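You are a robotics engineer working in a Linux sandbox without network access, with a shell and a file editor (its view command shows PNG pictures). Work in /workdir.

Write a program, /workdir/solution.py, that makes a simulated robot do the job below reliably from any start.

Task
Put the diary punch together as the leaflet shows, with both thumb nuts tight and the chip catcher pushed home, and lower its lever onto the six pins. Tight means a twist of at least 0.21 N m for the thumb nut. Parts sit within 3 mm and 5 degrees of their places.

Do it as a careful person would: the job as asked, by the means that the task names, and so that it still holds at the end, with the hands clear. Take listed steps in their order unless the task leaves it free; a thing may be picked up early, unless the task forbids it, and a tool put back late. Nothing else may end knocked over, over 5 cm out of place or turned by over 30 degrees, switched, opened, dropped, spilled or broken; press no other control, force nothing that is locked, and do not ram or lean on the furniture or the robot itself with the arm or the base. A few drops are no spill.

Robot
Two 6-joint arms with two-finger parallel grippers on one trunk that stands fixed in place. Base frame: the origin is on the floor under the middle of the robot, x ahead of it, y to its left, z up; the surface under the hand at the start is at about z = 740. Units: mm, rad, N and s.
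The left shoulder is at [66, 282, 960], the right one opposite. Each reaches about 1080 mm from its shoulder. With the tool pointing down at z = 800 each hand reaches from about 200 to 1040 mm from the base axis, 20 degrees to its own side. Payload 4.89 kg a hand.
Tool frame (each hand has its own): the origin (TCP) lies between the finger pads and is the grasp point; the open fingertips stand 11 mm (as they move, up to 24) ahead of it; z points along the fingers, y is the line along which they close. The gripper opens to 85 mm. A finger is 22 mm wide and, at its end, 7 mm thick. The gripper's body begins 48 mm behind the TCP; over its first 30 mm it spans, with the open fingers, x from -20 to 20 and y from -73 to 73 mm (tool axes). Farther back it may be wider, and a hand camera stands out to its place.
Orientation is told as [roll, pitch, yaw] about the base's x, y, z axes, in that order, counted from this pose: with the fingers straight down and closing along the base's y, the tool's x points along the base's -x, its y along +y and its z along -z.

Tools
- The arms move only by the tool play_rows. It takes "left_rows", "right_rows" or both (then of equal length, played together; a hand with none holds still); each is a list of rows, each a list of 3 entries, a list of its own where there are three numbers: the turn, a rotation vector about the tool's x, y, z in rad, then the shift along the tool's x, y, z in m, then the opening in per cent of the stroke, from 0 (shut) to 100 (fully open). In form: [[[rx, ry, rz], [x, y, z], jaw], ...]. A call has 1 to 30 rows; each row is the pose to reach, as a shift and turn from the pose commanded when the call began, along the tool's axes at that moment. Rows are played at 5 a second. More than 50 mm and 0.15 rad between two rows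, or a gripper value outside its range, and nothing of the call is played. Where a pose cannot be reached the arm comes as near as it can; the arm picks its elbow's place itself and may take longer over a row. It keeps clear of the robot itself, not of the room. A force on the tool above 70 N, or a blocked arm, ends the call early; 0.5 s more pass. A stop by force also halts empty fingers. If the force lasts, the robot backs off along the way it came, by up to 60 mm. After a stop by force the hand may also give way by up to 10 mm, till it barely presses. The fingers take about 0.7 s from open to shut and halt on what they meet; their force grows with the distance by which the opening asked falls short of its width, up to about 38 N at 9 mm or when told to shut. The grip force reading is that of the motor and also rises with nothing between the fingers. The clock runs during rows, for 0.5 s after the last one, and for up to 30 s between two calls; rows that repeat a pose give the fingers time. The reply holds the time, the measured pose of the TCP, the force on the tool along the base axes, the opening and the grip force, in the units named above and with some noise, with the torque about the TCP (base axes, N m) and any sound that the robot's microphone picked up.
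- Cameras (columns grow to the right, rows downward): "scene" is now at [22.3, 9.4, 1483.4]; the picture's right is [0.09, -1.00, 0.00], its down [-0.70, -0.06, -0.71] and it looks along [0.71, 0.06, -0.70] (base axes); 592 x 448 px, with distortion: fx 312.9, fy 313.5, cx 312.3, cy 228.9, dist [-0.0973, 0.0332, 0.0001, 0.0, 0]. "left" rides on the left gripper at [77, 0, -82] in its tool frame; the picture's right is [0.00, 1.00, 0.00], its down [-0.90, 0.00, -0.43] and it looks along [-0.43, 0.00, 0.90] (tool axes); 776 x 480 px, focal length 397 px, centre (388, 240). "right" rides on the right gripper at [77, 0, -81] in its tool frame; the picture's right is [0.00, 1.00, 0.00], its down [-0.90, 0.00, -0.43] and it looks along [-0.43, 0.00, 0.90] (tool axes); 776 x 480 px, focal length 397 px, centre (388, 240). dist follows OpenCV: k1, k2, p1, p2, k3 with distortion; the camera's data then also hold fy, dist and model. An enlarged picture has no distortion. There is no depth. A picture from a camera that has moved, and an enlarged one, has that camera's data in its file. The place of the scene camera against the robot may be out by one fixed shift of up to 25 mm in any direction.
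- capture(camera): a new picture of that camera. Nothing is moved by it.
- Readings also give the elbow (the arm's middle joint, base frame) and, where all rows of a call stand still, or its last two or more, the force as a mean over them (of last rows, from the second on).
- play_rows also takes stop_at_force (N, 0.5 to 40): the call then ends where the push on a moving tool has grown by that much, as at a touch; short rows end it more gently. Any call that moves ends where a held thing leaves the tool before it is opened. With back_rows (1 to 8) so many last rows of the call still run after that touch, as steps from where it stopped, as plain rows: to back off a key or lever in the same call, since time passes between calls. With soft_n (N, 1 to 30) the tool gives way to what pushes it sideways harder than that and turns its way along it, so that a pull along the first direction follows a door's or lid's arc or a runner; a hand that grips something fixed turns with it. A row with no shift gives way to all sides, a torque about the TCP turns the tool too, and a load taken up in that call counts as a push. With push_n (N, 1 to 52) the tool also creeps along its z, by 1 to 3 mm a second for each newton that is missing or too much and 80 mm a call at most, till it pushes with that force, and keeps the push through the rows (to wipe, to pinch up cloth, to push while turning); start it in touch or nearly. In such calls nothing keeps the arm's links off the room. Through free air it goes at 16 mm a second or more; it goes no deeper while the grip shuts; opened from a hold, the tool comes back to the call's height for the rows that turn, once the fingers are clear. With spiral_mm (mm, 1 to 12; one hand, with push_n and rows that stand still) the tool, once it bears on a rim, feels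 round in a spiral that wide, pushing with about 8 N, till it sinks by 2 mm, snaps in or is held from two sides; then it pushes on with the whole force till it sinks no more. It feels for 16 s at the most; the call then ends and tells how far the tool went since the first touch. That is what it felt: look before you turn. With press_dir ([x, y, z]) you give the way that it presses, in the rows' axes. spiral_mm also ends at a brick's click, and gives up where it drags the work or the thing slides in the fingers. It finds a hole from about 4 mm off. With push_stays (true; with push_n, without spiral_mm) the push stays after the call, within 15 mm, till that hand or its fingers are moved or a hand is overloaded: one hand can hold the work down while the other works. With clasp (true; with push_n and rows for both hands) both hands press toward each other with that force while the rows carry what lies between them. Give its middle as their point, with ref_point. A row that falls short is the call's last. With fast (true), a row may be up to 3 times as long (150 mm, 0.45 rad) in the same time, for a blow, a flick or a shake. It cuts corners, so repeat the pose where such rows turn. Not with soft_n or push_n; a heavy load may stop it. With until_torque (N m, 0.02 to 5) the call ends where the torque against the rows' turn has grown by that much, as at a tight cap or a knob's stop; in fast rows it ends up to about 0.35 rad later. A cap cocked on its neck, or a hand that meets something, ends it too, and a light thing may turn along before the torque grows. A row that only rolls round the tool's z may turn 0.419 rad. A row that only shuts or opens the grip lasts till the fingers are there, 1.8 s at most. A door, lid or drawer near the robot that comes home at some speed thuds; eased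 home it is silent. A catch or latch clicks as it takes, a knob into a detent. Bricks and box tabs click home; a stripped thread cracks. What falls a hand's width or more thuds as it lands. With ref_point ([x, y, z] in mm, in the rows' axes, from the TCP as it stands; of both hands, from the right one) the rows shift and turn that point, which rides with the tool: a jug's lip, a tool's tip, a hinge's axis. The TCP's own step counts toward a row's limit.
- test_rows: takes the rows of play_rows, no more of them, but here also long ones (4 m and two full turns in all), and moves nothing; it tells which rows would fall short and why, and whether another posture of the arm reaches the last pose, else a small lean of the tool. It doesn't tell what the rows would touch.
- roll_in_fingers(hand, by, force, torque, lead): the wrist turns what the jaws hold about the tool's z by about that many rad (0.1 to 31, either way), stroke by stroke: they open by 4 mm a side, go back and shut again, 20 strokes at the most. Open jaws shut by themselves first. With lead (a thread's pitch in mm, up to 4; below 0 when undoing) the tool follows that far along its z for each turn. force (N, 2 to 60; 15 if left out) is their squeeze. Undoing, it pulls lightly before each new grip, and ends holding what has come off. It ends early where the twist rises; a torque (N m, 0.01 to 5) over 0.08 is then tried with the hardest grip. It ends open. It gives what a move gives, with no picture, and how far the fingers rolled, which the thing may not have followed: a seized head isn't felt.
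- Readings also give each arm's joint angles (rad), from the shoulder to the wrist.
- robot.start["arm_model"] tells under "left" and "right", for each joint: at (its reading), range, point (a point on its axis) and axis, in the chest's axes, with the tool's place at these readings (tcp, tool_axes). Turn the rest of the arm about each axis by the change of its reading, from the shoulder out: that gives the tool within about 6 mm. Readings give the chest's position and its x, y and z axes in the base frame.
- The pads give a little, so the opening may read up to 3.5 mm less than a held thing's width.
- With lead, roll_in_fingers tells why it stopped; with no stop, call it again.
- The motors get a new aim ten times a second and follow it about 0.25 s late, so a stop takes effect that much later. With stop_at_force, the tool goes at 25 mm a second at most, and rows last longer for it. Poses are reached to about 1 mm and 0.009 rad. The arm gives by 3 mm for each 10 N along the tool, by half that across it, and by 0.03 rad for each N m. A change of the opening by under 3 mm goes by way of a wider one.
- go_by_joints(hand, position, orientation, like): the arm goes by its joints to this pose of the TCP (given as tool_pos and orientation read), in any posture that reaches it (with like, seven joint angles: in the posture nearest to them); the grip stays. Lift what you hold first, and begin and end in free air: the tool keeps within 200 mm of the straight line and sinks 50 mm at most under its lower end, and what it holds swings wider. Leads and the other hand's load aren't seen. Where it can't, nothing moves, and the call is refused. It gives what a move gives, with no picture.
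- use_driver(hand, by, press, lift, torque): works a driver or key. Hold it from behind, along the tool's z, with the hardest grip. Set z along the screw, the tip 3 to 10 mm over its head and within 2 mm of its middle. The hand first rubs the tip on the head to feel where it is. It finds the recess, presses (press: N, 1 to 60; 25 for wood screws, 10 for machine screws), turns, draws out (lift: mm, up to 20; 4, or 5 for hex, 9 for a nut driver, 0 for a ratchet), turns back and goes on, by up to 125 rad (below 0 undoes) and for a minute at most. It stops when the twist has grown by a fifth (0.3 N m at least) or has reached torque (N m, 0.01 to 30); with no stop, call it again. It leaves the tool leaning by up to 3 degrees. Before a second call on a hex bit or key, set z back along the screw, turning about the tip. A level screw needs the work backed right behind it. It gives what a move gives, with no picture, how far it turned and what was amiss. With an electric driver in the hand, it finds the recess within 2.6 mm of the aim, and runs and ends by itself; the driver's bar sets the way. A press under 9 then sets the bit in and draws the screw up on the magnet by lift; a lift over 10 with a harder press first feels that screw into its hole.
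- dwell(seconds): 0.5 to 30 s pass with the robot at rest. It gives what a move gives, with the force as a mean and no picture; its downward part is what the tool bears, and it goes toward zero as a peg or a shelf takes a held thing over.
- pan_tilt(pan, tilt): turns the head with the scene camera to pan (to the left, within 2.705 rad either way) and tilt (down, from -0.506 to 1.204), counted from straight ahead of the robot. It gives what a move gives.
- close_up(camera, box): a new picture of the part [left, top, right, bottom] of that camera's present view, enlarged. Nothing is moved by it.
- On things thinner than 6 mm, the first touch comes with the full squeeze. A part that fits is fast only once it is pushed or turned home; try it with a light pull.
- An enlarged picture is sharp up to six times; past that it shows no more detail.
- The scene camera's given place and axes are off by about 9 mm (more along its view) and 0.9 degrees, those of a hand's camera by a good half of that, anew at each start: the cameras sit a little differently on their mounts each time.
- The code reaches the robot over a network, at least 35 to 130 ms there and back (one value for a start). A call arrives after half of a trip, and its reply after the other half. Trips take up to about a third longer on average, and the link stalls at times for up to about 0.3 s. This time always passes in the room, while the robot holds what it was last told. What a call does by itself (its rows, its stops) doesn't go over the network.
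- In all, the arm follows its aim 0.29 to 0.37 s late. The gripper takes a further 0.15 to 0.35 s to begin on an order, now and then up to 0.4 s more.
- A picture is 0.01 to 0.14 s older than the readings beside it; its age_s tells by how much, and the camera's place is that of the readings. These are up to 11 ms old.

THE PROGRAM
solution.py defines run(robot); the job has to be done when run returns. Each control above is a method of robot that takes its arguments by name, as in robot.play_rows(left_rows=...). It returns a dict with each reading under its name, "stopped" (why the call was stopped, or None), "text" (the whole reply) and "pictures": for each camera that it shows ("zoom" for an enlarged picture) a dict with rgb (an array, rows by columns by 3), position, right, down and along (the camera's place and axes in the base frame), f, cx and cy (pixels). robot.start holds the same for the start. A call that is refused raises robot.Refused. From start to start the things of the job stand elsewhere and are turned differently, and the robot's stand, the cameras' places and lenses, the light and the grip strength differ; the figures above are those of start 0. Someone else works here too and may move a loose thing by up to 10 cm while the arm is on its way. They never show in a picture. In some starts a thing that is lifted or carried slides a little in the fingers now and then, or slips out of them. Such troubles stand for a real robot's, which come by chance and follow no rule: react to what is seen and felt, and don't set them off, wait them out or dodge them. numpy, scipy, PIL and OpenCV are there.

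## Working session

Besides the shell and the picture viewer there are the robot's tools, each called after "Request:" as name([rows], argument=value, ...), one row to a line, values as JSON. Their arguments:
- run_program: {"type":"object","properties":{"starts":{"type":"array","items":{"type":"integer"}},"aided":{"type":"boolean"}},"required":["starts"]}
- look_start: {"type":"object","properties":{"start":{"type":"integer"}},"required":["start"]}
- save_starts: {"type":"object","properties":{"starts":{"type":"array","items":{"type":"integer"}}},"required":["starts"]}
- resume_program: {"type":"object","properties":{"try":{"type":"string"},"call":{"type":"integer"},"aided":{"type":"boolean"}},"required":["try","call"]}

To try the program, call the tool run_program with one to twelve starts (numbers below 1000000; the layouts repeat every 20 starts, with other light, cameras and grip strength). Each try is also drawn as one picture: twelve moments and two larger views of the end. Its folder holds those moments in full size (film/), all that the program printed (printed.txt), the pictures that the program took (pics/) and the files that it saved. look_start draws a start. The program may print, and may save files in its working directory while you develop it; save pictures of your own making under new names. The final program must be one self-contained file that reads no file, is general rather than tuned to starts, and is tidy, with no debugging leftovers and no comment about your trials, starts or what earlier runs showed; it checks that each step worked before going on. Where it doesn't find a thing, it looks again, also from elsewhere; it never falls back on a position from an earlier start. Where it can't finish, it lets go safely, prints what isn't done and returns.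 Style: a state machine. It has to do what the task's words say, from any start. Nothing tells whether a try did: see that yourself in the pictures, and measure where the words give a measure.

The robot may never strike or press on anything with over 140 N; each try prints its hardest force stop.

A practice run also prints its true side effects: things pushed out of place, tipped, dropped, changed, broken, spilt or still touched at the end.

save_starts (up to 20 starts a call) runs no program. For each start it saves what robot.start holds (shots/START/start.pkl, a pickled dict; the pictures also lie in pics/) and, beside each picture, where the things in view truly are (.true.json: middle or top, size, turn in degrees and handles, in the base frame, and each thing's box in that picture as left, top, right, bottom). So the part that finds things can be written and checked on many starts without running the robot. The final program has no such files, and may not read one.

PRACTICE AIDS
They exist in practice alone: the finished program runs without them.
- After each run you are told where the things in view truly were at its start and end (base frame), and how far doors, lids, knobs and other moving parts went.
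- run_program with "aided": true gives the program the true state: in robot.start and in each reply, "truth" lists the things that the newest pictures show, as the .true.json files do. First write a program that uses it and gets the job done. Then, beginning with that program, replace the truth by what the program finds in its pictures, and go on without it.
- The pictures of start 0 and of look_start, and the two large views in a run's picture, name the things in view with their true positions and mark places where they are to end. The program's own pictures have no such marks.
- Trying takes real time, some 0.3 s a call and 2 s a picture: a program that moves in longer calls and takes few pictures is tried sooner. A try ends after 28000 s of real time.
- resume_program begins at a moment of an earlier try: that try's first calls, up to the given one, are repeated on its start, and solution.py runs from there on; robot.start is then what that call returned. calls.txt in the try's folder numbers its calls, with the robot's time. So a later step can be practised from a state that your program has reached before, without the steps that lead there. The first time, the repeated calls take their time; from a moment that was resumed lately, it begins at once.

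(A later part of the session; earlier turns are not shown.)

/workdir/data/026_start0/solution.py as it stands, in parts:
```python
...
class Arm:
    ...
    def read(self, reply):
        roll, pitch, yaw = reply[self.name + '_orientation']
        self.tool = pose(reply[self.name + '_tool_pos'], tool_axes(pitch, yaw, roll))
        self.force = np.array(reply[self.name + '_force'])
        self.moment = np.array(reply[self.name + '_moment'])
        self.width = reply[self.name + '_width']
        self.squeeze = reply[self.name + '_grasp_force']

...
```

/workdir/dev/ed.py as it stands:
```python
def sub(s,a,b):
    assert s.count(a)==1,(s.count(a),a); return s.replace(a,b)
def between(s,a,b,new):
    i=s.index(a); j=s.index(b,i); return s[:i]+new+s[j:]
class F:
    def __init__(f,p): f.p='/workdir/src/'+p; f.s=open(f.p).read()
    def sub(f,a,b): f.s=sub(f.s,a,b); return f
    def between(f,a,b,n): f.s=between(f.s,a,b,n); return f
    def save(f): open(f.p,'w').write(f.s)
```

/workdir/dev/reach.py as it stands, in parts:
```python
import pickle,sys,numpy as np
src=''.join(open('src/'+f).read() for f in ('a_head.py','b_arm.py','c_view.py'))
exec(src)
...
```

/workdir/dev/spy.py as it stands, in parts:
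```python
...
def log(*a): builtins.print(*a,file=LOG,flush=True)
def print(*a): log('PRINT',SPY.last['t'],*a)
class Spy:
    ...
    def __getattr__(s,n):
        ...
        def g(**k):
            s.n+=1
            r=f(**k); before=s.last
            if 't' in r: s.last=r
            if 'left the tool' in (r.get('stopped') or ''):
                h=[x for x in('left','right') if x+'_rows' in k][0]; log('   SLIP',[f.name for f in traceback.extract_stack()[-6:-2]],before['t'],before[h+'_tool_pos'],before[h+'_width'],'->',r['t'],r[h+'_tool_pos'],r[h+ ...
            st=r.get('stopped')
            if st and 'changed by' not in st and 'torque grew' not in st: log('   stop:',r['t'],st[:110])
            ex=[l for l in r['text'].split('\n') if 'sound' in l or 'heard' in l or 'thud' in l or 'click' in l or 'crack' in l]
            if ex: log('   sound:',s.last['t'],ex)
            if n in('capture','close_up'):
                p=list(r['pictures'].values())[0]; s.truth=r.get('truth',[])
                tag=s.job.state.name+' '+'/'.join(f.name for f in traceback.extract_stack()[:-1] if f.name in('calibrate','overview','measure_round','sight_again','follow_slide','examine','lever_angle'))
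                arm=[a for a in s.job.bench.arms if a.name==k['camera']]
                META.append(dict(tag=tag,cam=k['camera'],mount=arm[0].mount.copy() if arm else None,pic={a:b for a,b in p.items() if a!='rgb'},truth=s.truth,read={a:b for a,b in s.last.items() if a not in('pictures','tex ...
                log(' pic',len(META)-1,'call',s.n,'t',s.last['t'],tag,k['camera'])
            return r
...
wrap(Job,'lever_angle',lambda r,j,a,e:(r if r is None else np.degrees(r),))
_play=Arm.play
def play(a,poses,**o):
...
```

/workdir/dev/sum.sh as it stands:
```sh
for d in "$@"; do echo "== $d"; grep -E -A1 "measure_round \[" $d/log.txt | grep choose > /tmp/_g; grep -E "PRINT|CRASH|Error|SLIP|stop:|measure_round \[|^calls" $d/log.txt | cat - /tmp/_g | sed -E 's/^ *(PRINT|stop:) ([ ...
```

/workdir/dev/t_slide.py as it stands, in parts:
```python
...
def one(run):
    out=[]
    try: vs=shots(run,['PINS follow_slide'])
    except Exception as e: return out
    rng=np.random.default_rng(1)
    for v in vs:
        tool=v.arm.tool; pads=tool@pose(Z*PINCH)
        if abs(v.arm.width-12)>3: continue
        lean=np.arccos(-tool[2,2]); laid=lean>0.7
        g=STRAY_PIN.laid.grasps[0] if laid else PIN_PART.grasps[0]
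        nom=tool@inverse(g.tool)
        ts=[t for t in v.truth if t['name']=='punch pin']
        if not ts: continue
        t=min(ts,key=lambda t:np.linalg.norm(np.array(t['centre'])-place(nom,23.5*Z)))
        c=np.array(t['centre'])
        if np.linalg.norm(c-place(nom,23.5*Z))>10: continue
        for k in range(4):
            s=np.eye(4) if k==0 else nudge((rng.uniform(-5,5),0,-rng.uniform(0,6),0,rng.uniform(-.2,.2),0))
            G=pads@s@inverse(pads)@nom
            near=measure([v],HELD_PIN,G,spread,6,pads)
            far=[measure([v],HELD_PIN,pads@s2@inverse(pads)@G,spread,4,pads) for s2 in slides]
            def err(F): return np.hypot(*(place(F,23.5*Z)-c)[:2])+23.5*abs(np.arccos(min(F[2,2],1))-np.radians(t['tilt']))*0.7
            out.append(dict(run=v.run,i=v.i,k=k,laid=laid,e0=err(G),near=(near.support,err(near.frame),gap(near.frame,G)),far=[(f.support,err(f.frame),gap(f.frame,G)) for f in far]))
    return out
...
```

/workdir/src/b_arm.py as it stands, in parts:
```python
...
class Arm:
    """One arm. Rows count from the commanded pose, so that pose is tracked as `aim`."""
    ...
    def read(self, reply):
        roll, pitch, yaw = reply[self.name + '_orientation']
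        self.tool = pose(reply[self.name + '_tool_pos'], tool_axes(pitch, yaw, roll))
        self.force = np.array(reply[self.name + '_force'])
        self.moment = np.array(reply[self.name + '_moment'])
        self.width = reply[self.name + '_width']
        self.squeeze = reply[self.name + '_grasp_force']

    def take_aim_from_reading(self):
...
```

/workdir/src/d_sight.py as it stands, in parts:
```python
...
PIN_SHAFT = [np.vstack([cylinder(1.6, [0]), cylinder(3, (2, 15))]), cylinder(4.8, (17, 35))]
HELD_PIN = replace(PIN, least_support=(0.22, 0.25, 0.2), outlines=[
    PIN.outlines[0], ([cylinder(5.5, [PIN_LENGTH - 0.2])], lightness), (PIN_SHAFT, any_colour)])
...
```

```bash
cd /workdir && cat > /tmp/t.py <<'EOF'
import pickle,numpy as np
R=pickle.load(open('/tmp/slide.pkl','rb'))
np.set_printoptions(suppress=True,precision=2,linewidth=170)
def ok(s,th): return all(a>=b for a,b in zip(s,th))
def result(r,c):
    if c is None: return r['e0']
    return c[1] if c[2][0]>1.5 or c[2][1]>np.radians(3) else r['e0']
def cur(r,th=(0.22,.25,.2)):
    if ok(r['near'][0],th): return result(r,r['near'])
    return result(r,max([f for f in r['far'] if ok(f[0],th)],key=lambda f:sum(f[0]),default=None))
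def pen(r,k,th=(0.1,.25,.2)):
    cs=[f for f in [r['near']]+r['far'] if ok(f[0],th)]
    return result(r,max(cs,key=lambda f:sum(f[0])-k*(f[2][0]+30*f[2][1]),default=None))
def marg(r,m,th=(0.1,.25,.2)):
    cs=[(sum(f[0])+(m if j==0 else 0),f) for j,f in enumerate([r['near']]+r['far']) if ok(f[0],th)]
    return result(r,max(cs,key=lambda c:c[0])[1] if cs else None)
def rep(n,f):
    a=np.array([f(r) for r in R if r['k']==0]); b=np.array([f(r) for r in R if r['k']>0])
    print('%-14s still: mean %.2f >2.5: %d >4: %d of %d | slid: mean %.2f >2.5: %d >4: %d of %d'%(n,a.mean(),(a>2.5).sum(),(a>4).sum(),len(a),b.mean(),(b>2.5).sum(),(b>4).sum(),len(b)))
rep('none',lambda r:r['e0']); rep('current',cur); rep('cur .15',lambda r:cur(r,(.15,.25,.2))); rep('cur .15 .4 .4',lambda r:cur(r,(.15,.4,.4)))
for k in (0,.005,.01,.02,.03,.05): rep('pen %g'%k,lambda r:pen(r,k))
for m in (.1,.2,.3,.4): rep('marg %g'%m,lambda r:marg(r,m))
print(np.percentile([r['near'][0] for r in R if r['k']==0],[0,5,25,50,90],axis=0))
for r in R:
    if r['k']==0 and pen(r,.02)>2.5: print(r['run'],r['i'],r['e0'],np.array(r['near'][0]),r['near'][1],pen(r,.02))
EOF
python3 /tmp/t.py
```

```text
none           still: mean 3.18 >2.5: 45 >4: 39 of 105 | slid: mean 5.59 >2.5: 261 >4: 199 of 315
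current        still: mean 2.44 >2.5: 40 >4: 31 of 105 | slid: mean 3.38 >2.5: 140 >4: 93 of 315
cur .15        still: mean 2.46 >2.5: 41 >4: 31 of 105 | slid: mean 3.43 >2.5: 144 >4: 95 of 315
cur .15 .4 .4  still: mean 2.70 >2.5: 46 >4: 28 of 105 | slid: mean 3.43 >2.5: 144 >4: 93 of 315
pen 0          still: mean 2.30 >2.5: 40 >4: 12 of 105 | slid: mean 2.52 >2.5: 103 >4: 47 of 315
pen 0.005      still: mean 2.33 >2.5: 44 >4: 14 of 105 | slid: mean 2.51 >2.5: 101 >4: 47 of 315
pen 0.01       still: mean 2.10 >2.5: 36 >4: 12 of 105 | slid: mean 2.57 >2.5: 101 >4: 51 of 315
pen 0.02       still: mean 2.15 >2.5: 37 >4: 17 of 105 | slid: mean 2.61 >2.5: 103 >4: 55 of 315
pen 0.03       still: mean 2.14 >2.5: 36 >4: 20 of 105 | slid: mean 2.66 >2.5: 105 >4: 58 of 315
pen 0.05       still: mean 2.14 >2.5: 38 >4: 20 of 105 | slid: mean 3.14 >2.5: 130 >4: 82 of 315
marg 0.1       still: mean 2.19 >2.5: 38 >4: 16 of 105 | slid: mean 2.55 >2.5: 104 >4: 48 of 315
marg 0.2       still: mean 2.10 >2.5: 33 >4: 18 of 105 | slid: mean 2.63 >2.5: 104 >4: 54 of 315
marg 0.3       still: mean 2.19 >2.5: 34 >4: 24 of 105 | slid: mean 2.80 >2.5: 112 >4: 62 of 315
marg 0.4       still: mean 2.21 >2.5: 34 >4: 24 of 105 | slid: mean 3.00 >2.5: 120 >4: 73 of 315
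[[0.12 0.26 0.29]
 [0.24 0.31 0.5 ]
 [0.47 0.41 0.62]
 [0.78 0.53 0.68]
 [0.95 0.77 0.74]]
020_start17 60 3.277886576315104 [0.97 0.34 0.69] 1.3114099847089404 3.277886576315104
023_start1 65 6.140798592468454 [0.61 0.74 0.68] 5.834561165542242 5.834561165542242
023_start2 62 7.037934492266274 [0.54 0.76 0.64] 4.314634941954879 4.314634941954879
023_start2 92 5.16879641215134 [0.34 0.62 0.72] 3.8582754190729642 3.9255723915227114
023_start2 106 6.949475713311104 [0.25 0.46 0.68] 5.3531603955968485 4.341891544075052
023_start2 134 6.521901856226375 [0.27 0.48 0.55] 4.999554292233992 2.993265062808021
023_start2 148 7.39507802188923 [0.22 0.7  0.66] 6.068105483822635 2.940461203573752
023_start2 162 6.162367769049757 [0.62 0.59 0.48] 5.152504807414777 2.688854751834424
023_start2 176 5.76091989558644 [0.39 0.78 0.67] 3.7494216783945444 3.617668118522939
023_start2 190 5.453154178730203 [0.47 0.67 0.7 ] 3.0208484541061065 4.240546723997985
023_start2 204 5.999362828224524 [0.33 0.51 0.53] 4.18325427838595 3.33919257006955
023_start2 218 5.747085237233836 [0.79 0.75 0.32] 4.673154205435781 4.549312307017318
023_start2 232 6.827200260684336 [0.43 0.8  0.68] 5.818781643947134 5.818781643947134
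023_start2 246 6.064331387521106 [0.5  0.7  0.29] 6.985808642638845 6.985808642638845
023_start2 265 7.745298686351006 [0.39 0.84 0.33] 6.1930928848213735 3.4664924966430615
023_start2 279 5.805567854189047 [0.12 0.67 0.66] 4.052443689718547 3.395977897419287
023_start2 293 6.098633074644961 [0.3  0.54 0.68] 4.04958919928487 3.7624134647290943
023_start2 307 5.461410754014832 [0.32 0.72 0.69] 3.1490049529538053 4.266630347417522
023_start2 321 6.553040650376391 [0.38 0.69 0.73] 4.931003691517308 3.974702047715378
023_start2 335 5.789896507329141 [0.12 0.6  0.73] 4.571130769429326 3.460995304463272
023_start2 349 6.4668691275103445 [0.38 0.73 0.67] 4.262132616806852 2.739211722491582
023_start2 363 5.3633782380148025 [0.16 0.69 0.64] 3.0701606786464626 4.224326403758193
023_start2 377 6.023468426017132 [0.44 0.65 0.65] 4.221187142393035 4.221187142393035
023_start2 391 5.745344566077815 [0.67 0.63 0.33] 5.2409123282059955 5.284925155168801
025_start0 52 1.141189162454732 [0.73 0.49 0.68] 0.44507461454201713 2.5844832241044737
025_start0 56 0.2696986897955011 [0.73 0.41 0.68] 0.6035313576913546 3.5779126883476744
025_start0 66 0.7466445217877913 [0.71 0.43 0.66] 0.4482063838441199 2.890606601871428
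025_start1 72 6.794950880831852 [0.51 0.76 0.53] 6.482205091781163 3.417358110493976
025_start1 96 7.406312599884771 [0.34 0.56 0.64] 4.738753287107524 3.8316064811312747
025_start6 92 7.6249038231402935 [0.22 0.47 0.66] 6.774238840183265 5.029825726926437
025_start6 106 8.33251224696459 [0.41 0.52 0.51] 7.633080055275272 5.653269255769667
026_start12 54 2.6921841930737536 [0.96 0.43 0.72] 1.8018805842681413 2.6921841930737536
026_start12 75 8.119462110396782 [0.32 0.76 0.66] 5.426707554719061 5.937150670418903
026_start12 89 7.745022894669761 [0.23 0.82 0.62] 4.520959790309467 3.9104924581217353
026_start15 76 6.848466265568467 [0.5  0.9  0.64] 4.495382495981511 5.179019116207954
026_start6 85 6.247000994058732 [0.38 0.49 0.59] 4.9314391967624704 4.702324090384787
026_start9 70 7.722406013624229 [0.65 0.57 0.63] 5.976613520880844 5.976613520880844
```

```bash
cd /workdir && sed -i 's/laid=lean>0.7/laid=lean>0.5/' dev/t_slide.py && time OMP_NUM_THREADS=1 python3 dev/t_slide.py && python3 /tmp/t.py | cut -c1-130 | head -50
```

```text
420 156
none           still: mean 1.27 >2.5: 8 >4: 1 of 105 | slid: mean 4.21 >2.5: 234 >4: 147 of 315
current        still: mean 1.25 >2.5: 6 >4: 2 of 105 | slid: mean 2.43 >2.5: 99 >4: 51 of 315
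cur .15        still: mean 1.09 >2.5: 3 >4: 0 of 105 | slid: mean 2.40 >2.5: 100 >4: 50 of 315
cur .15 .4 .4  still: mean 1.40 >2.5: 11 >4: 0 of 105 | slid: mean 2.34 >2.5: 99 >4: 47 of 315
pen 0          still: mean 3.05 >2.5: 44 >4: 21 of 105 | slid: mean 2.47 >2.5: 90 >4: 44 of 315
pen 0.005      still: mean 2.72 >2.5: 40 >4: 17 of 105 | slid: mean 2.31 >2.5: 82 >4: 38 of 315
pen 0.01       still: mean 1.85 >2.5: 22 >4: 7 of 105 | slid: mean 2.29 >2.5: 77 >4: 37 of 315
pen 0.02       still: mean 1.44 >2.5: 14 >4: 2 of 105 | slid: mean 2.41 >2.5: 80 >4: 43 of 315
pen 0.03       still: mean 1.20 >2.5: 7 >4: 0 of 105 | slid: mean 2.38 >2.5: 78 >4: 43 of 315
pen 0.05       still: mean 1.16 >2.5: 6 >4: 0 of 105 | slid: mean 2.57 >2.5: 96 >4: 52 of 315
marg 0.1       still: mean 1.96 >2.5: 26 >4: 10 of 105 | slid: mean 2.34 >2.5: 81 >4: 38 of 315
marg 0.2       still: mean 1.41 >2.5: 10 >4: 3 of 105 | slid: mean 2.27 >2.5: 78 >4: 36 of 315
marg 0.3       still: mean 1.15 >2.5: 6 >4: 0 of 105 | slid: mean 2.23 >2.5: 78 >4: 36 of 315
marg 0.4       still: mean 1.10 >2.5: 4 >4: 0 of 105 | slid: mean 2.25 >2.5: 85 >4: 40 of 315
[[0.2  0.29 0.22]
 [0.32 0.32 0.51]
 [0.51 0.41 0.62]
 [0.78 0.54 0.69]
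 [0.95 0.77 0.75]]
020_start17 60 3.277886576315104 [0.97 0.34 0.69] 1.3114099847089404 3.277886576315104
023_start2 92 1.9546358419800605 [0.39 0.69 0.72] 1.823921050266301 8.9438603288318
023_start2 120 0.7464224404652825 [0.55 0.33 0.64] 2.0626645495620415 3.4456358141497256
023_start2 176 1.5683366182381397 [0.4  0.73 0.66] 2.1984713714548465 3.0175994731385996
023_start2 190 2.056951290219178 [0.38 0.54 0.72] 1.6059730818489348 2.692176465105674
023_start2 218 1.425636916820603 [0.4  0.72 0.31] 1.5769188003294525 3.458417282929727
023_start2 335 1.493232880689036 [0.4  0.54 0.7 ] 2.285417903295131 3.0955153903116144
023_start2 349 1.0135481934484833 [0.35 0.42 0.72] 1.7215579017984601 2.59630435126573
023_start2 377 1.597634827546055 [0.38 0.62 0.68] 1.8982077397495534 3.6069411152166615
025_start0 52 1.141189162454732 [0.73 0.49 0.68] 0.44507461454201713 2.5844832241044737
025_start0 56 0.2696986897955011 [0.73 0.41 0.68] 0.6035313576913546 3.5779126883476744
025_start0 66 0.7466445217877913 [0.71 0.43 0.66] 0.4482063838441199 2.890606601871428
026_start12 54 2.6921841930737536 [0.96 0.43 0.72] 1.8018805842681413 2.6921841930737536
026_start6 85 0.681599133976311 [0.39 0.68 0.61] 2.0108598720364412 10.226464193518641
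real	2m26.209s
user	4m5.677s
sys	0m1.507s
```

```bash
cd /workdir && sed -i 's/least_support=(0.22, 0.25, 0.2)/least_support=(0.15, 0.25, 0.2)/' src/d_sight.py && for f in runs/0{16,17,18,19,20,21}_start*/log.txt; do grep -H -E "SLIP|PRINT" $f | sed -E 's#runs/##; s#/log.txt:##; s/ +/ /g; s/\[.(run|fit|_|<)[^]]*\]//' | cut -c1-200; done | grep -v "together and its lever" | head -70
```

```text
020_start16PRINT 81.2 Setback in "push the chip catcher home": the part slipped out of the fingers.
020_start16PRINT 166.5 Setback in "lay the die plate on": the part slipped out of the fingers.
020_start17PRINT 75.4 Setback in "push the chip catcher home": the part slipped out of the fingers.
020_start17PRINT 591.7 Setback in "put the pins in": the part slipped out of the fingers.
020_start17PRINT 625.8 Setback in "put the pins in": the pin is no longer where it was seen.
020_start17PRINT 856.1 Setback in "put the pins in": no loose pin is to be seen.
020_start17PRINT 908.0 Setback in "put the pins in": no loose pin is to be seen.
020_start17PRINT 960.2 Setback in "put the pins in": no loose pin is to be seen.
020_start17PRINT 988.3 Setback in "put the pins in": the pin is no longer where it was seen.
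020_start17PRINT 1053.0 Setback in "put the pins in": no loose pin is to be seen.
020_start17PRINT 1081.9 Setback in "put the pins in": the pin is no longer where it was seen.
020_start17PRINT 1090.4 Not done: put the pins in; look the punch over; lower the lever.
021_start23 SLIP ['carry', 'travel', 'move', 'play'] 621.9 [861.1, -177.1, 840.3] 12.1 -> 625.2 [790.9, -21.1, 909.8] 0.0 18
021_start23PRINT 625.2 Setback in "put the pins in": the part slipped out of the fingers.
021_start23PRINT 750.0 Setback in "put the pins in": no loose pin is to be seen.
021_start23PRINT 790.4 Setback in "put the pins in": no loose pin is to be seen.
021_start23PRINT 830.9 Setback in "put the pins in": no loose pin is to be seen.
021_start23PRINT 837.2 Not done: put the pins in; look the punch over; lower the lever.
021_start25 SLIP ['carry', 'travel', 'move', 'play'] 137.5 [808.6, 337.7, 808.8] 29.8 -> 141.3 [791.1, 145.0, 908.8] 0.0 23
021_start25PRINT 141.3 Setback in "lay the pin guide on": the part slipped out of the fingers.
021_start26 SLIP ['carry', 'travel', 'move', 'play'] 539.5 [860.4, -135.0, 840.1] 11.9 -> 541.7 [808.9, -93.0, 911.0] 0.1 18
021_start26PRINT 541.7 Setback in "put the pins in": the part slipped out of the fingers.
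021_start26 SLIP ['carry', 'travel', 'move', 'play'] 646.9 [810.4, -216.6, 842.9] 12.1 -> 649.2 [801.2, -141.9, 910.8] 0.0 19
021_start26PRINT 649.2 Setback in "put the pins in": the part slipped out of the fingers.
021_start26PRINT 663.4 Setback in "put the pins in": the pin is no longer where it was seen.
021_start26PRINT 731.3 Setback in "put the pins in": the pin is no longer where it was seen.
021_start26PRINT 747.7 Setback in "put the pins in": the pin is no longer where it was seen.
021_start26PRINT 762.2 Setback in "put the pins in": the pin is no longer where it was seen.
021_start26PRINT 770.5 Not done: put the pins in; look the punch over; lower the lever.
021_start27PRINT 347.7 Setback in "set the thumb nuts on the studs": the thumb nut is no longer where it was seen.grep: runs/016_start*/log.txt: No such file or directory
grep: runs/019_start*/log.txt: No such file or directory
```

```bash
cd /workdir && cat > dev/build.sh <<'EOF'
cd /workdir; python3 - <<'PY'
import glob
open('solution.py','w').write('\n\n\n'.join(open(f).read().strip('\n') for f in sorted(glob.glob('src/[a-g]_*.py')))+'\n')
PY
[ "$1" = spy ] && cat dev/spy.py >> solution.py; [ -n "$2" ] && cat $2 >> solution.py; python3 -c "import ast;ast.parse(open('solution.py').read())"; wc -l solution.py
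EOF
sh dev/build.sh; python3 -m pyflakes solution.py 2>&1 | head; cat > dev/unused.py <<'EOF'
import ast,re,collections
s=open('/workdir/solution.py').read(); t=ast.parse(s)
uses=collections.Counter()
for n in ast.walk(t):
    if isinstance(n,ast.Name) and isinstance(n.ctx,ast.Load): uses[n.id]+=1
    if isinstance(n,ast.Attribute) and isinstance(n.ctx,ast.Load): uses[n.attr]+=1
    if isinstance(n,ast.keyword): uses['kw:'+str(n.arg)]+=1
for n in ast.walk(t):
    names=[]
    if isinstance(n,(ast.FunctionDef,ast.ClassDef)): names=[n.name]
    if isinstance(n,ast.Name) and isinstance(n.ctx,ast.Store): names=[n.id]
    if isinstance(n,ast.Attribute) and isinstance(n.ctx,ast.Store): names=[n.attr]
    if isinstance(n,ast.alias): names=[n.asname or n.name]
    if isinstance(n,ast.arg): names=[n.arg]
    for x in names:
        if not uses[x] and x not in('_','run') and not x.startswith('__'): print('unused',x,n.lineno)
print('longest',sorted((len(l),i+1) for i,l in enumerate(s.split('\n')))[-12:])
EOF
python3 dev/unused.py
```

```text
1546 solution.py
python3.13: No module named pyflakes
unused squeeze 174
longest [(111, 606), (111, 853), (111, 856), (112, 1167), (112, 1488), (113, 942), (113, 1529), (115, 730), (115, 848), (116, 796), (116, 840), (116, 855)]
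```

```bash
cd /workdir && python3 - <<'EOF'
exec(open('dev/ed.py').read())
F('b_arm.py').sub("        self.squeeze = reply[self.name + '_grasp_force']\n","").save()
s=open('dev/spy.py').read()
s=s.replace("_play=Arm.play","_read=Arm.read\ndef read(a,r): _read(a,r); a.squeeze=r[a.name+'_grasp_force']\nArm.read=read\n_play=Arm.play")
s=s.replace("if st and 'changed by' not in st and 'torque grew' not in st: log('   stop:',r['t'],st[:110])","if st and 'changed by' not in st and 'torque grew' not in st: log('   stop:',r['t'],st[:110])\n            if st and 'torque grew' in st: log('     tq',r['t'],st[:260])")
open('dev/spy.py','w').write(s)
EOF
sh dev/build.sh spy
```

```text
1620 solution.py
```

Request:
run_program(starts=[32,33,34,35,36,37,38,39,40,41,42,43], aided=true)

```text
start 32: the program ran to its end; ended at 2361 s after 719 calls; force stops 3, the hardest at 81 N; side effects: none; picture: runs/027_start32/film.png
truly, at the start (base frame, mm): chip catcher middle [682.0, 266.0, 750.0], turned -69.0 degrees; die plate middle [890.0, 290.0, 756.0], turned -90.0 degrees; pin guide middle [804.0, 332.0, 750.0], turned -79.0 degrees; punch pin middle [810.0, -130.0, 768.0], turned -90.0 degrees; punch pin middle [810.0, -170.0, 768.0], turned -90.0 degrees; punch pin middle [810.0, -210.0, 768.0], turned -90.0 degrees; punch pin middle [860.0, -130.0, 768.0], turned -90.0 degrees; punch pin middle [860.0, -170.0, 768.0], turned -90.0 degrees; punch pin middle [860.0, -210.0, 768.0], turned -90.0 degrees; thumb nut middle [770.0, -146.0, 749.0], turned -89.0 degrees; thumb nut middle [767.0, -214.0, 749.0], turned -127.0 degrees; diary punch lever middle [940.0, 50.0, 927.0], turned to 125.0 degrees (shut 0.0, open 125.0)
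truly, at the end (base frame, mm): chip catcher middle [796.0, 50.0, 756.0], turned -90.0 degrees; die plate middle [815.0, 49.0, 780.0], turned -90.0 degrees; pin guide middle [815.0, 49.0, 795.0], turned -90.0 degrees; punch pin middle [810.0, -130.0, 768.0], turned -90.0 degrees; punch pin middle [810.0, -170.0, 768.0], turned -81.0 degrees; punch pin middle [812.0, -211.0, 769.0], turned -134.0 degrees; punch pin middle [860.0, -130.0, 768.0], turned -90.0 degrees; punch pin middle [860.0, -170.0, 768.0], turned -90.0 degrees; punch pin middle [860.0, -210.0, 768.0], turned -90.0 degrees; thumb nut middle [815.0, -28.0, 814.0], turned -84.0 degrees; thumb nut middle [768.0, -215.0, 749.0], turned -126.0 degrees
truly, parts that move: diary punch lever turns from 0 (shut) to 125 (open) degrees: 125 at the start, 84.7 to 125 on the way, 125 at the end

start 33: the program ran to its end; ended at 825 s after 408 calls; force stops 0; side effects: none; picture: runs/027_start33/film.png
truly, at the start (base frame, mm): chip catcher middle [688.0, 305.0, 750.0], turned -111.0 degrees; die plate middle [890.0, 290.0, 756.0], turned -90.0 degrees; pin guide middle [827.0, 330.0, 750.0], turned -91.0 degrees; punch pin middle [810.0, -130.0, 768.0], turned -90.0 degrees; punch pin middle [810.0, -170.0, 768.0], turned -90.0 degrees; punch pin middle [810.0, -210.0, 768.0], turned -90.0 degrees; punch pin middle [860.0, -130.0, 768.0], turned -90.0 degrees; punch pin middle [860.0, -170.0, 768.0], turned -90.0 degrees; punch pin middle [860.0, -210.0, 768.0], turned -90.0 degrees; thumb nut middle [770.0, -160.0, 749.0], turned -84.0 degrees; thumb nut middle [727.0, -216.0, 749.0], turned -88.0 degrees
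truly, at the end (base frame, mm): chip catcher middle [796.0, 50.0, 756.0], turned -90.0 degrees; die plate middle [815.0, 49.0, 780.0], turned -90.0 degrees; pin guide middle [815.0, 49.0, 795.0], turned -90.0 degrees; punch pin middle [816.0, 97.0, 812.0], turned -91.0 degrees; punch pin middle [815.0, 58.0, 812.0], turned -83.0 degrees; punch pin middle [815.0, 20.0, 812.0], turned -91.0 degrees; punch pin middle [815.0, 78.0, 812.0], turned -91.0 degrees; punch pin middle [815.0, 39.0, 812.0], turned -80.0 degrees; punch pin middle [815.0, 2.0, 812.0], turned -91.0 degrees; thumb nut middle [815.0, -28.0, 814.0], turned -81.0 degrees; thumb nut middle [815.0, 128.0, 814.0], turned -111.0 degrees
truly, parts that move: diary punch lever turns from 0 (shut) to 125 (open) degrees: 125 at the start, -0 to 125 on the way, -0 at the end

start 34: the program ran to its end; ended at 775 s after 375 calls; force stops 0; side effects: none; picture: runs/027_start34/film.png
truly, at the start (base frame, mm): chip catcher middle [646.0, 281.0, 750.0], turned -86.0 degrees; die plate middle [893.0, 294.0, 756.0], turned -90.0 degrees; pin guide middle [815.0, 296.0, 750.0], turned -98.0 degrees; punch pin middle [810.0, -130.0, 768.0], turned -90.0 degrees; punch pin middle [810.0, -170.0, 768.0], turned -90.0 degrees; punch pin middle [810.0, -210.0, 768.0], turned -90.0 degrees; punch pin middle [860.0, -130.0, 768.0], turned -90.0 degrees; punch pin middle [860.0, -170.0, 768.0], turned -90.0 degrees; punch pin middle [860.0, -210.0, 768.0], turned -90.0 degrees; thumb nut middle [647.0, -142.0, 749.0], turned -72.0 degrees; thumb nut middle [733.0, -248.0, 749.0], turned -86.0 degrees; diary punch lever middle [940.0, 50.0, 927.0], turned to 125.0 degrees (shut 0.0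, open 125.0)
truly, at the end (base frame, mm): chip catcher middle [796.0, 51.0, 756.0], turned -90.0 degrees; die plate middle [815.0, 49.0, 780.0], turned -90.0 degrees; pin guide middle [815.0, 49.0, 795.0], turned -90.0 degrees; punch pin middle [815.0, 97.0, 812.0], turned -90.0 degrees; punch pin middle [815.0, 59.0, 812.0], turned -83.0 degrees; punch pin middle [816.0, 21.0, 812.0], turned -90.0 degrees; punch pin middle [816.0, 78.0, 812.0], turned -90.0 degrees; punch pin middle [815.0, 40.0, 812.0], turned -91.0 degrees; punch pin middle [815.0, 1.0, 812.0], turned -91.0 degrees; thumb nut middle [815.0, -28.0, 814.0], turned -97.0 degrees; thumb nut middle [815.0, 128.0, 814.0], turned -111.0 degrees
truly, parts that move: diary punch lever turns from 0 (shut) to 125 (open) degrees: 125 at the start, -0 to 125 on the way, -0 at the end

start 35: the program ran to its end; ended at 818 s after 397 calls; force stops 0; side effects: none; picture: runs/027_start35/film.png
truly, at the start (base frame, mm): chip catcher middle [661.0, 275.0, 750.0], turned -105.0 degrees; die plate middle [890.0, 290.0, 756.0], turned -90.0 degrees; pin guide middle [786.0, 311.0, 750.0], turned -81.0 degrees; punch pin middle [810.0, -130.0, 768.0], turned -90.0 degrees; punch pin middle [810.0, -170.0, 768.0], turned -90.0 degrees; punch pin middle [810.0, -210.0, 768.0], turned -90.0 degrees; punch pin middle [860.0, -130.0, 768.0], turned -90.0 degrees; punch pin middle [860.0, -170.0, 768.0], turned -90.0 degrees; punch pin middle [860.0, -210.0, 768.0], turned -90.0 degrees; thumb nut middle [631.0, -61.0, 749.0], turned -80.0 degrees; thumb nut middle [677.0, -143.0, 749.0], turned -78.0 degrees
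truly, at the end (base frame, mm): chip catcher middle [796.0, 50.0, 756.0], turned -90.0 degrees; die plate middle [815.0, 49.0, 780.0], turned -90.0 degrees; pin guide middle [815.0, 49.0, 795.0], turned -90.0 degrees; punch pin middle [815.0, 97.0, 812.0], turned -89.0 degrees; punch pin middle [815.0, 77.0, 812.0], turned -84.0 degrees; punch pin middle [815.0, 40.0, 812.0], turned -84.0 degrees; punch pin middle [816.0, 2.0, 812.0], turned -90.0 degrees; punch pin middle [815.0, 59.0, 812.0], turned -90.0 degrees; punch pin middle [815.0, 21.0, 812.0], turned -85.0 degrees; thumb nut middle [815.0, -28.0, 814.0], turned -105.0 degrees; thumb nut middle [815.0, 128.0, 814.0], turned -116.0 degrees
truly, parts that move: diary punch lever turns from 0 (shut) to 125 (open) degrees: 125 at the start, -0 to 125 on the way, -0 at the end

start 36: the program ran to its end; ended at 817 s after 397 calls; force stops 0; side effects: none; picture: runs/027_start36/film.png
truly, at the start (base frame, mm): chip catcher middle [654.0, 270.0, 750.0], turned -107.0 degrees; die plate middle [890.0, 290.0, 756.0], turned -90.0 degrees; pin guide middle [799.0, 337.0, 750.0], turned -102.0 degrees; punch pin middle [810.0, -130.0, 768.0], turned -90.0 degrees; punch pin middle [810.0, -170.0, 768.0], turned -90.0 degrees; punch pin middle [810.0, -210.0, 768.0], turned -90.0 degrees; punch pin middle [860.0, -170.0, 768.0], turned -90.0 degrees; punch pin middle [860.0, -210.0, 768.0], turned -90.0 degrees; thumb nut middle [751.0, -129.0, 749.0], turned -104.0 degrees; thumb nut middle [764.0, -243.0, 749.0], turned -119.0 degrees; diary punch lever middle [940.0, 50.0, 927.0], turned to 125.0 degrees (shut 0.0, open 125.0)
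truly, at the end (base frame, mm): chip catcher middle [796.0, 50.0, 756.0], turned -90.0 degrees; die plate middle [814.0, 49.0, 780.0], turned -90.0 degrees; pin guide middle [816.0, 50.0, 795.0], turned -90.0 degrees; punch pin middle [815.0, 98.0, 812.0], turned -90.0 degrees; punch pin middle [816.0, 59.0, 812.0], turned -89.0 degrees; punch pin middle [815.0, 22.0, 812.0], turned -90.0 degrees; punch pin middle [816.0, 79.0, 812.0], turned -82.0 degrees; punch pin middle [816.0, 41.0, 812.0], turned -89.0 degrees; punch pin middle [816.0, 3.0, 812.0], turned -88.0 degrees; thumb nut middle [815.0, -28.0, 814.0], turned -131.0 degrees; thumb nut middle [815.0, 128.0, 814.0], turned -147.0 degrees
truly, parts that move: diary punch lever turns from 0 (shut) to 125 (open) degrees: 125 at the start, -0 to 125 on the way, -0 at the end

start 37: the program ran to its end; ended at 785 s after 404 calls; force stops 0; side effects: none; picture: runs/027_start37/film.png
truly, at the start (base frame, mm): chip catcher middle [660.0, 266.0, 750.0], turned -91.0 degrees; die plate middle [890.0, 290.0, 756.0], turned -90.0 degrees; pin guide middle [815.0, 292.0, 750.0], turned -97.0 degrees; punch pin middle [810.0, -130.0, 768.0], turned -90.0 degrees; punch pin middle [810.0, -170.0, 768.0], turned -90.0 degrees; punch pin middle [810.0, -210.0, 768.0], turned -90.0 degrees; punch pin middle [860.0, -130.0, 768.0], turned -90.0 degrees; punch pin middle [860.0, -170.0, 768.0], turned -90.0 degrees; punch pin middle [860.0, -210.0, 768.0], turned -90.0 degrees; thumb nut middle [638.0, -26.0, 749.0], turned -121.0 degrees; thumb nut middle [741.0, -111.0, 749.0], turned -93.0 degrees
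truly, at the end (base frame, mm): chip catcher middle [796.0, 48.0, 756.0], turned -90.0 degrees; die plate middle [816.0, 50.0, 780.0], turned -90.0 degrees; pin guide middle [816.0, 50.0, 795.0], turned -90.0 degrees; punch pin middle [816.0, 97.0, 812.0], turned -90.0 degrees; punch pin middle [816.0, 60.0, 812.0], turned -89.0 degrees; punch pin middle [816.0, 22.0, 812.0], turned -91.0 degrees; punch pin middle [816.0, 79.0, 812.0], turned -90.0 degrees; punch pin middle [815.0, 41.0, 812.0], turned -80.0 degrees; punch pin middle [815.0, 2.0, 812.0], turned -90.0 degrees; thumb nut middle [815.0, 128.0, 814.0], turned -152.0 degrees; thumb nut middle [815.0, -28.0, 814.0], turned -122.0 degrees
truly, parts that move: diary punch lever turns from 0 (shut) to 125 (open) degrees: 125 at the start, -0 to 125 on the way, -0 at the end

start 38: the program ran to its end; ended at 781 s after 379 calls; force stops 0; side effects: none; picture: runs/027_start38/film.png
truly, at the start (base frame, mm): chip catcher middle [692.0, 288.0, 750.0], turned -79.0 degrees; die plate middle [890.0, 290.0, 756.0], turned -90.0 degrees; pin guide middle [813.0, 265.0, 750.0], turned -77.0 degrees; punch pin middle [810.0, -130.0, 768.0], turned -90.0 degrees; punch pin middle [810.0, -170.0, 768.0], turned -90.0 degrees; punch pin middle [810.0, -210.0, 768.0], turned -90.0 degrees; punch pin middle [860.0, -130.0, 768.0], turned -90.0 degrees; punch pin middle [860.0, -170.0, 768.0], turned -90.0 degrees; punch pin middle [860.0, -210.0, 768.0], turned -90.0 degrees; thumb nut middle [699.0, -95.0, 749.0], turned -110.0 degrees; thumb nut middle [670.0, -201.0, 749.0], turned -123.0 degrees; diary punch lever middle [940.0, 50.0, 927.0], turned to 125.0 degrees (shut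 0.0, open 125.0)
truly, at the end (base frame, mm): chip catcher middle [796.0, 50.0, 756.0], turned -90.0 degrees; die plate middle [816.0, 50.0, 780.0], turned -90.0 degrees; pin guide middle [816.0, 49.0, 795.0], turned -90.0 degrees; punch pin middle [816.0, 96.0, 812.0], turned -100.0 degrees; punch pin middle [815.0, 59.0, 812.0], turned -90.0 degrees; punch pin middle [816.0, 21.0, 812.0], turned -90.0 degrees; punch pin middle [815.0, 78.0, 812.0], turned -90.0 degrees; punch pin middle [816.0, 40.0, 812.0], turned -84.0 degrees; punch pin middle [816.0, 1.0, 812.0], turned -87.0 degrees; thumb nut middle [815.0, -28.0, 814.0], turned -143.0 degrees; thumb nut middle [815.0, 128.0, 814.0], turned -161.0 degrees
truly, parts that move: diary punch lever turns from 0 (shut) to 125 (open) degrees: 125 at the start, -0 to 125 on the way, -0 at the end

start 39: the program ran to its end; ended at 926 s after 470 calls; force stops 0; side effects: none; picture: runs/027_start39/film.png
truly, at the start (base frame, mm): chip catcher middle [678.0, 288.0, 750.0], turned -91.0 degrees; die plate middle [890.0, 290.0, 756.0], turned -90.0 degrees; pin guide middle [778.0, 332.0, 750.0], turned -88.0 degrees; punch pin middle [810.0, -130.0, 768.0], turned -90.0 degrees; punch pin middle [810.0, -170.0, 768.0], turned -90.0 degrees; punch pin middle [810.0, -210.0, 768.0], turned -90.0 degrees; punch pin middle [860.0, -130.0, 768.0], turned -90.0 degrees; punch pin middle [860.0, -170.0, 768.0], turned -90.0 degrees; punch pin middle [860.0, -210.0, 768.0], turned -90.0 degrees; thumb nut middle [610.0, -87.0, 749.0], turned -78.0 degrees; thumb nut middle [732.0, -94.0, 749.0], turned -111.0 degrees; diary punch lever middle [940.0, 50.0, 927.0], turned to 125.0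 degrees (shut 0.0, open 125.0)
truly, at the end (base frame, mm): chip catcher middle [796.0, 50.0, 756.0], turned -90.0 degrees; die plate middle [816.0, 49.0, 780.0], turned -90.0 degrees; pin guide middle [815.0, 49.0, 795.0], turned -90.0 degrees; punch pin middle [815.0, 97.0, 812.0], turned -90.0 degrees; punch pin middle [815.0, 40.0, 812.0], turned -90.0 degrees; punch pin middle [815.0, 59.0, 812.0], turned -86.0 degrees; punch pin middle [815.0, 20.0, 812.0], turned -97.0 degrees; thumb nut middle [815.0, 128.0, 814.0], turned -111.0 degrees; thumb nut middle [815.0, -28.0, 814.0], turned -135.0 degrees
truly, parts that move: diary punch lever turns from 0 (shut) to 125 (open) degrees: 125 at the start, 125 to 125 on the way, 125 at the end

start 40: the program ran to its end; ended at 787 s after 385 calls; force stops 0; side effects: none; picture: runs/027_start40/film.png
truly, at the start (base frame, mm): chip catcher middle [644.0, 289.0, 750.0], turned -89.0 degrees; die plate middle [890.0, 290.0, 756.0], turned -90.0 degrees; pin guide middle [807.0, 318.0, 750.0], turned -93.0 degrees; punch pin middle [810.0, -130.0, 768.0], turned -90.0 degrees; punch pin middle [810.0, -170.0, 768.0], turned -90.0 degrees; punch pin middle [810.0, -210.0, 768.0], turned -90.0 degrees; punch pin middle [860.0, -130.0, 768.0], turned -90.0 degrees; punch pin middle [860.0, -170.0, 768.0], turned -90.0 degrees; punch pin middle [860.0, -210.0, 768.0], turned -90.0 degrees; thumb nut middle [725.0, -141.0, 749.0], turned -58.0 degrees; thumb nut middle [635.0, -128.0, 749.0], turned -127.0 degrees; leaflet middle [1046.0, -256.0, 873.0], turned -97.0 degrees
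truly, at the end (base frame, mm): chip catcher middle [796.0, 49.0, 756.0], turned -90.0 degrees; die plate middle [815.0, 49.0, 780.0], turned -90.0 degrees; pin guide middle [815.0, 49.0, 795.0], turned -90.0 degrees; punch pin middle [816.0, 97.0, 812.0], turned -81.0 degrees; punch pin middle [815.0, 2.0, 812.0], turned -86.0 degrees; punch pin middle [816.0, 39.0, 812.0], turned -81.0 degrees; punch pin middle [815.0, 78.0, 812.0], turned -90.0 degrees; punch pin middle [815.0, 59.0, 812.0], turned -90.0 degrees; punch pin middle [815.0, 21.0, 812.0], turned -90.0 degrees; thumb nut middle [815.0, -28.0, 814.0], turned -82.0 degrees; thumb nut middle [815.0, 128.0, 814.0], turned -160.0 degrees
truly, parts that move: diary punch lever turns from 0 (shut) to 125 (open) degrees: 125 at the start, -0 to 125 on the way, -0 at the end

start 41: the program ran to its end; ended at 783 s after 383 calls; force stops 0; side effects: none; picture: runs/027_start41/film.png
truly, at the start (base frame, mm): chip catcher middle [699.0, 257.0, 750.0], turned -73.0 degrees; die plate middle [890.0, 290.0, 756.0], turned -90.0 degrees; pin guide middle [810.0, 327.0, 750.0], turned -85.0 degrees; punch pin middle [810.0, -130.0, 768.0], turned -90.0 degrees; punch pin middle [810.0, -170.0, 768.0], turned -90.0 degrees; punch pin middle [810.0, -210.0, 768.0], turned -90.0 degrees; punch pin middle [860.0, -130.0, 768.0], turned -90.0 degrees; punch pin middle [860.0, -170.0, 768.0], turned -90.0 degrees; punch pin middle [860.0, -210.0, 768.0], turned -90.0 degrees; thumb nut middle [654.0, -43.0, 749.0], turned -72.0 degrees; thumb nut middle [711.0, -109.0, 749.0], turned -125.0 degrees
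truly, at the end (base frame, mm): chip catcher middle [796.0, 49.0, 756.0], turned -90.0 degrees; die plate middle [814.0, 49.0, 780.0], turned -90.0 degrees; pin guide middle [814.0, 50.0, 795.0], turned -90.0 degrees; punch pin middle [814.0, 98.0, 812.0], turned -90.0 degrees; punch pin middle [814.0, 59.0, 812.0], turned -80.0 degrees; punch pin middle [814.0, 21.0, 812.0], turned -83.0 degrees; punch pin middle [815.0, 78.0, 812.0], turned -89.0 degrees; punch pin middle [815.0, 40.0, 812.0], turned -90.0 degrees; punch pin middle [814.0, 2.0, 812.0], turned -90.0 degrees; thumb nut middle [815.0, -28.0, 814.0], turned -97.0 degrees; thumb nut middle [815.0, 128.0, 814.0], turned -154.0 degrees
truly, parts that move: diary punch lever turns from 0 (shut) to 125 (open) degrees: 125 at the start, -0 to 125 on the way, -0 at the end

start 42: the program ran to its end; ended at 758 s after 395 calls; force stops 0; side effects: none; picture: runs/027_start42/film.png
truly, at the start (base frame, mm): chip catcher middle [705.0, 292.0, 750.0], turned -61.0 degrees; die plate middle [890.0, 290.0, 756.0], turned -90.0 degrees; pin guide middle [817.0, 294.0, 750.0], turned -87.0 degrees; punch pin middle [810.0, -130.0, 768.0], turned -90.0 degrees; punch pin middle [810.0, -170.0, 768.0], turned -90.0 degrees; punch pin middle [810.0, -210.0, 768.0], turned -90.0 degrees; punch pin middle [860.0, -130.0, 768.0], turned -90.0 degrees; punch pin middle [860.0, -170.0, 768.0], turned -90.0 degrees; punch pin middle [860.0, -210.0, 768.0], turned -90.0 degrees; thumb nut middle [732.0, -145.0, 749.0], turned -80.0 degrees; thumb nut middle [791.0, -255.0, 749.0], turned -90.0 degrees; diary punch lever middle [940.0, 50.0, 927.0], turned to 125.0 degrees (shut 0.0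, open 125.0)
truly, at the end (base frame, mm): chip catcher middle [796.0, 49.0, 756.0], turned -90.0 degrees; die plate middle [816.0, 49.0, 780.0], turned -90.0 degrees; pin guide middle [814.0, 49.0, 795.0], turned -90.0 degrees; punch pin middle [815.0, 97.0, 812.0], turned -86.0 degrees; punch pin middle [814.0, 59.0, 812.0], turned -90.0 degrees; punch pin middle [814.0, 21.0, 812.0], turned -90.0 degrees; punch pin middle [815.0, 78.0, 812.0], turned -90.0 degrees; punch pin middle [815.0, 40.0, 812.0], turned -90.0 degrees; punch pin middle [815.0, 2.0, 812.0], turned -90.0 degrees; thumb nut middle [815.0, -28.0, 814.0], turned -119.0 degrees; thumb nut middle [815.0, 128.0, 814.0], turned -161.0 degrees
truly, parts that move: diary punch lever turns from 0 (shut) to 125 (open) degrees: 125 at the start, -0 to 125 on the way, -0 at the end

start 43: the program ran to its end; ended at 747 s after 381 calls; force stops 0; side effects: none; picture: runs/027_start43/film.png
truly, at the start (base frame, mm): chip catcher middle [638.0, 232.0, 750.0], turned -98.0 degrees; die plate middle [888.0, 285.0, 756.0], turned -92.0 degrees; pin guide middle [803.0, 333.0, 750.0], turned -103.0 degrees; punch pin middle [810.0, -130.0, 768.0], turned -90.0 degrees; punch pin middle [810.0, -170.0, 768.0], turned -90.0 degrees; punch pin middle [810.0, -210.0, 768.0], turned -90.0 degrees; punch pin middle [860.0, -130.0, 768.0], turned -90.0 degrees; punch pin middle [860.0, -170.0, 768.0], turned -90.0 degrees; punch pin middle [860.0, -210.0, 768.0], turned -90.0 degrees; thumb nut middle [664.0, -128.0, 749.0], turned -91.0 degrees; thumb nut middle [788.0, -261.0, 749.0], turned -58.0 degrees; diary punch lever middle [940.0, 50.0, 927.0], turned to 125.0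 degrees (shut 0.0, open 125.0)
truly, at the end (base frame, mm): chip catcher middle [796.0, 50.0, 756.0], turned -90.0 degrees; die plate middle [815.0, 49.0, 780.0], turned -90.0 degrees; pin guide middle [815.0, 50.0, 795.0], turned -90.0 degrees; punch pin middle [815.0, 98.0, 812.0], turned -90.0 degrees; punch pin middle [815.0, 60.0, 812.0], turned -90.0 degrees; punch pin middle [815.0, 21.0, 812.0], turned -90.0 degrees; punch pin middle [816.0, 78.0, 812.0], turned -87.0 degrees; punch pin middle [816.0, 40.0, 812.0], turned -89.0 degrees; punch pin middle [816.0, 2.0, 812.0], turned -90.0 degrees; thumb nut middle [815.0, -28.0, 814.0], turned -115.0 degrees; thumb nut middle [815.0, 128.0, 814.0], turned -116.0 degrees
truly, parts that move: diary punch lever turns from 0 (shut) to 125 (open) degrees: 125 at the start, -0 to 125 on the way, -0 at the end
```

```bash
cd /workdir && cp -r runs/027_start{32,39} data/; sh dev/sum.sh runs/027_start* | cut -c1-120
```

```text
== runs/027_start32
calls 719 cpu 770.49530329
142.4 PRINT the part slipped out of the fingers.
142.4 SLIP [802.5, 310.0, 908.9] 0.0 23
355.9 PRINT the thumb nut is no longer where it was seen.
374.2 grasp left yaw -2.42 2.25 w 27.0 cost 0.0 reach 29 126
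374.2 meas (([ 771.1, -213.2, 745.4]), [-0.35, -0.1, 0.93]) 
406.2 PRINT the fingers met something on the way to the thumb nut.
433.7 meas None 
461.9 meas None 
488.0 meas None 
515.9 meas None 
552.4 meas None 
584.2 meas None 
613.0 meas None 
638.8 PRINT the right arm fell short of a pose.
657.8 meas None 
684.1 meas None 
713.4 meas None 
740.0 meas None 
782.1 meas None 
818.0 meas None 
847.2 meas None 
871.1 PRINT the left arm fell short of a pose.
894.8 grasp left yaw 0.72 -0.89 w 27.0 cost 0.0 reach 27 126
894.8 meas (([ 771.9, -214.7, 746.7]), [-0.34, -0.1, 0.93]) 
924.9 PRINT the fingers met something on the way to the thumb nut.
950.3 grasp right yaw 0.00 0.50 w 27.0 cost 0.0 reach 242 52
950.3 meas (([ 768.3, -215.3, 748.8]), [0.0, 0.0, 1.0]) 
970.5 PRINT the thumb nut is no longer where it was seen.
988.8 grasp right yaw 2.43 2.25 w 27.0 cost 0.0 reach 112 257
988.8 meas (([ 772.2, -216. , 746.3]), [-0.34, 0.1, 0.93]) 
1010.8 PRINT the fingers met something on the way to the thumb nut.
1032.6 meas None 
1060.5 meas None 
1086.2 meas None 
1124.3 meas None 
1155.4 meas None 
1183.2 meas None 
1211.5 PRINT the left arm was stopped:  14 (left hand): the force on the tool passed its limit at 78 N (the re
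1211.5 stop:  14 (left hand): the force on the tool passed its limit at 78 N (the readings are from after the
1236.8 meas None 
1264.9 meas None 
1287.2 PRINT the left arm fell short of a pose.
1310.2 meas None 
1338.5 meas None 
1364.4 meas None 
1399.2 meas None 
1429.8 meas None 
1477.8 meas None 
1502.8 meas None 
1535.1 meas None 
1558.5 meas None 
1586.3 meas None 
1612.0 meas None 
1639.7 meas None 
1667.5 meas None 
1698.8 meas None 
1734.5 meas None 
1768.1 meas None 
1798.0 meas None 
1825.7 meas None 
1857.2 meas None 
1885.3 meas None 
1913.7 PRINT no loose thumb nut is to be seen.
1913.7 meas None 
1951.0 meas None 
1979.9 meas None 
2011.0 meas None 
2052.9 meas None 
2099.3 PRINT the left arm was stopped:  14 (left hand): the force on the tool passed its limit at 81 N (the re
2099.3 stop:  14 (left hand): the force on the tool passed its limit at 81 N (the readings are from after the
2123.7 meas None 
2153.4 meas None 
2180.7 meas None 
2222.9 meas None 
2255.8 meas None 
2291.3 meas None 
2321.8 meas None 
2352.6 PRINT the left arm was stopped:  15 (left hand): the force on the tool passed its limit at 75 N (the re
2352.6 stop:  15 (left hand): the force on the tool passed its limit at 75 N (the readings are from after the
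2361.1 PRINT Not done: set the thumb nuts on the studs; tighten the thumb nuts; put the pins in; look the punc
== runs/027_start33
calls 408 cpu 28.424224179000003
136.4 PRINT the pin guide is no longer where it was seen.
369.5 grasp right yaw 0.50 0.50 w 27.0 cost 0.0 reach 283 51
369.5 meas (([ 727. , -215.6, 750. ]), [0.0, 0.0, 1.0]) 
502.1 PRINT the part slipped out of the fingers.
502.1 SLIP [815.5, 127.4, 835.1] 27.9 9
668.0 stop:  2 (right hand): it sank and bears again, or is held from two sides
824.7 PRINT The punch is together and its lever is down.
== runs/027_start34
calls 375 cpu 15.829633748000001
109.6 PRINT the part slipped out of the fingers.
109.6 SLIP [894.4, 294.7, 816.8] 0.2 5
681.5 stop:  2 (right hand): it sank and bears again, or is held from two sides
714.5 stop:  2 (right hand): it sank and bears again, or is held from two sides
775.2 PRINT The punch is together and its lever is down.
== runs/027_start35
calls 397 cpu 27.019271487
126.9 PRINT the pin guide is no longer where it was seen.
235.0 PRINT the part slipped out of the fingers.
235.0 SLIP [815.0, -28.3, 835.1] 27.3 9
720.2 grasp right yaw 1.57 1.57 w 12 cost 0.0 reach 82 83
720.2 meas (([ 860. , -130.6, 769.5]), [0.0, 0.0, 1.0]) 
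756.0 stop:  2 (right hand): it sank and bears again, or is held from two sides
818.4 PRINT The punch is together and its lever is down.
== runs/027_start36
calls 397 cpu 15.254098166
129.7 stop:  2 (left hand): it sank and bears again, or is held from two sides
315.5 PRINT the right arm fell short of a pose.
423.7 PRINT the part slipped out of the fingers.
423.7 SLIP [816.5, 127.5, 836.2] 25.4 9
719.8 stop:  2 (right hand): it sank and bears again, or is held from two sides
756.3 stop:  2 (right hand): it sank and bears again, or is held from two sides
817.1 PRINT The punch is together and its lever is down.
== runs/027_start37
calls 404 cpu 15.538072654
584.0 stop:  2 (right hand): it sank and bears again, or is held from two sides
617.0 stop:  2 (right hand): it sank and bears again, or is held from two sides
785.3 PRINT The punch is together and its lever is down.
== runs/027_start38
calls 379 cpu 15.547968352000002
669.8 stop:  2 (right hand): it sank and bears again, or is held from two sides
781.2 PRINT The punch is together and its lever is down.
== runs/027_start39
calls 470 cpu 17.300137626999998
534.9 PRINT the pin is not between the fingers.
705.5 PRINT no loose pin is to be seen.
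748.4 PRINT no loose pin is to be seen.
791.2 PRINT no loose pin is to be seen.
834.0 PRINT no loose pin is to be seen.
877.0 PRINT no loose pin is to be seen.
919.8 PRINT no loose pin is to be seen.
925.9 PRINT Not done: put the pins in; look the punch over; lower the lever.
== runs/027_start40
calls 385 cpu 25.016748226
585.4 PRINT the pin is not between the fingers.
697.8 grasp right yaw 1.57 1.57 w 12 cost 0.0 reach 138 83
697.8 meas (([ 809.9, -170.6, 769.3]), [0.0, 0.0, 1.0]) 
787.3 PRINT The punch is together and its lever is down.
== runs/027_start41
calls 383 cpu 15.699657993999999
719.0 stop:  2 (right hand): it sank and bears again, or is held from two sides
783.1 PRINT The punch is together and its lever is down.
== runs/027_start42
calls 395 cpu 14.528008773
581.1 stop:  2 (right hand): it sank and bears again, or is held from two sides
636.6 stop:  2 (right hand): it sank and bears again, or is held from two sides
669.0 stop:  2 (right hand): it sank and bears again, or is held from two sides
757.5 PRINT The punch is together and its lever is down.
== runs/027_start43
calls 381 cpu 14.680971312999999
565.6 stop:  2 (right hand): it sank and bears again, or is held from two sides
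631.4 stop:  2 (right hand): it sank and bears again, or is held from two sides
747.1 PRINT The punch is together and its lever is down.
```

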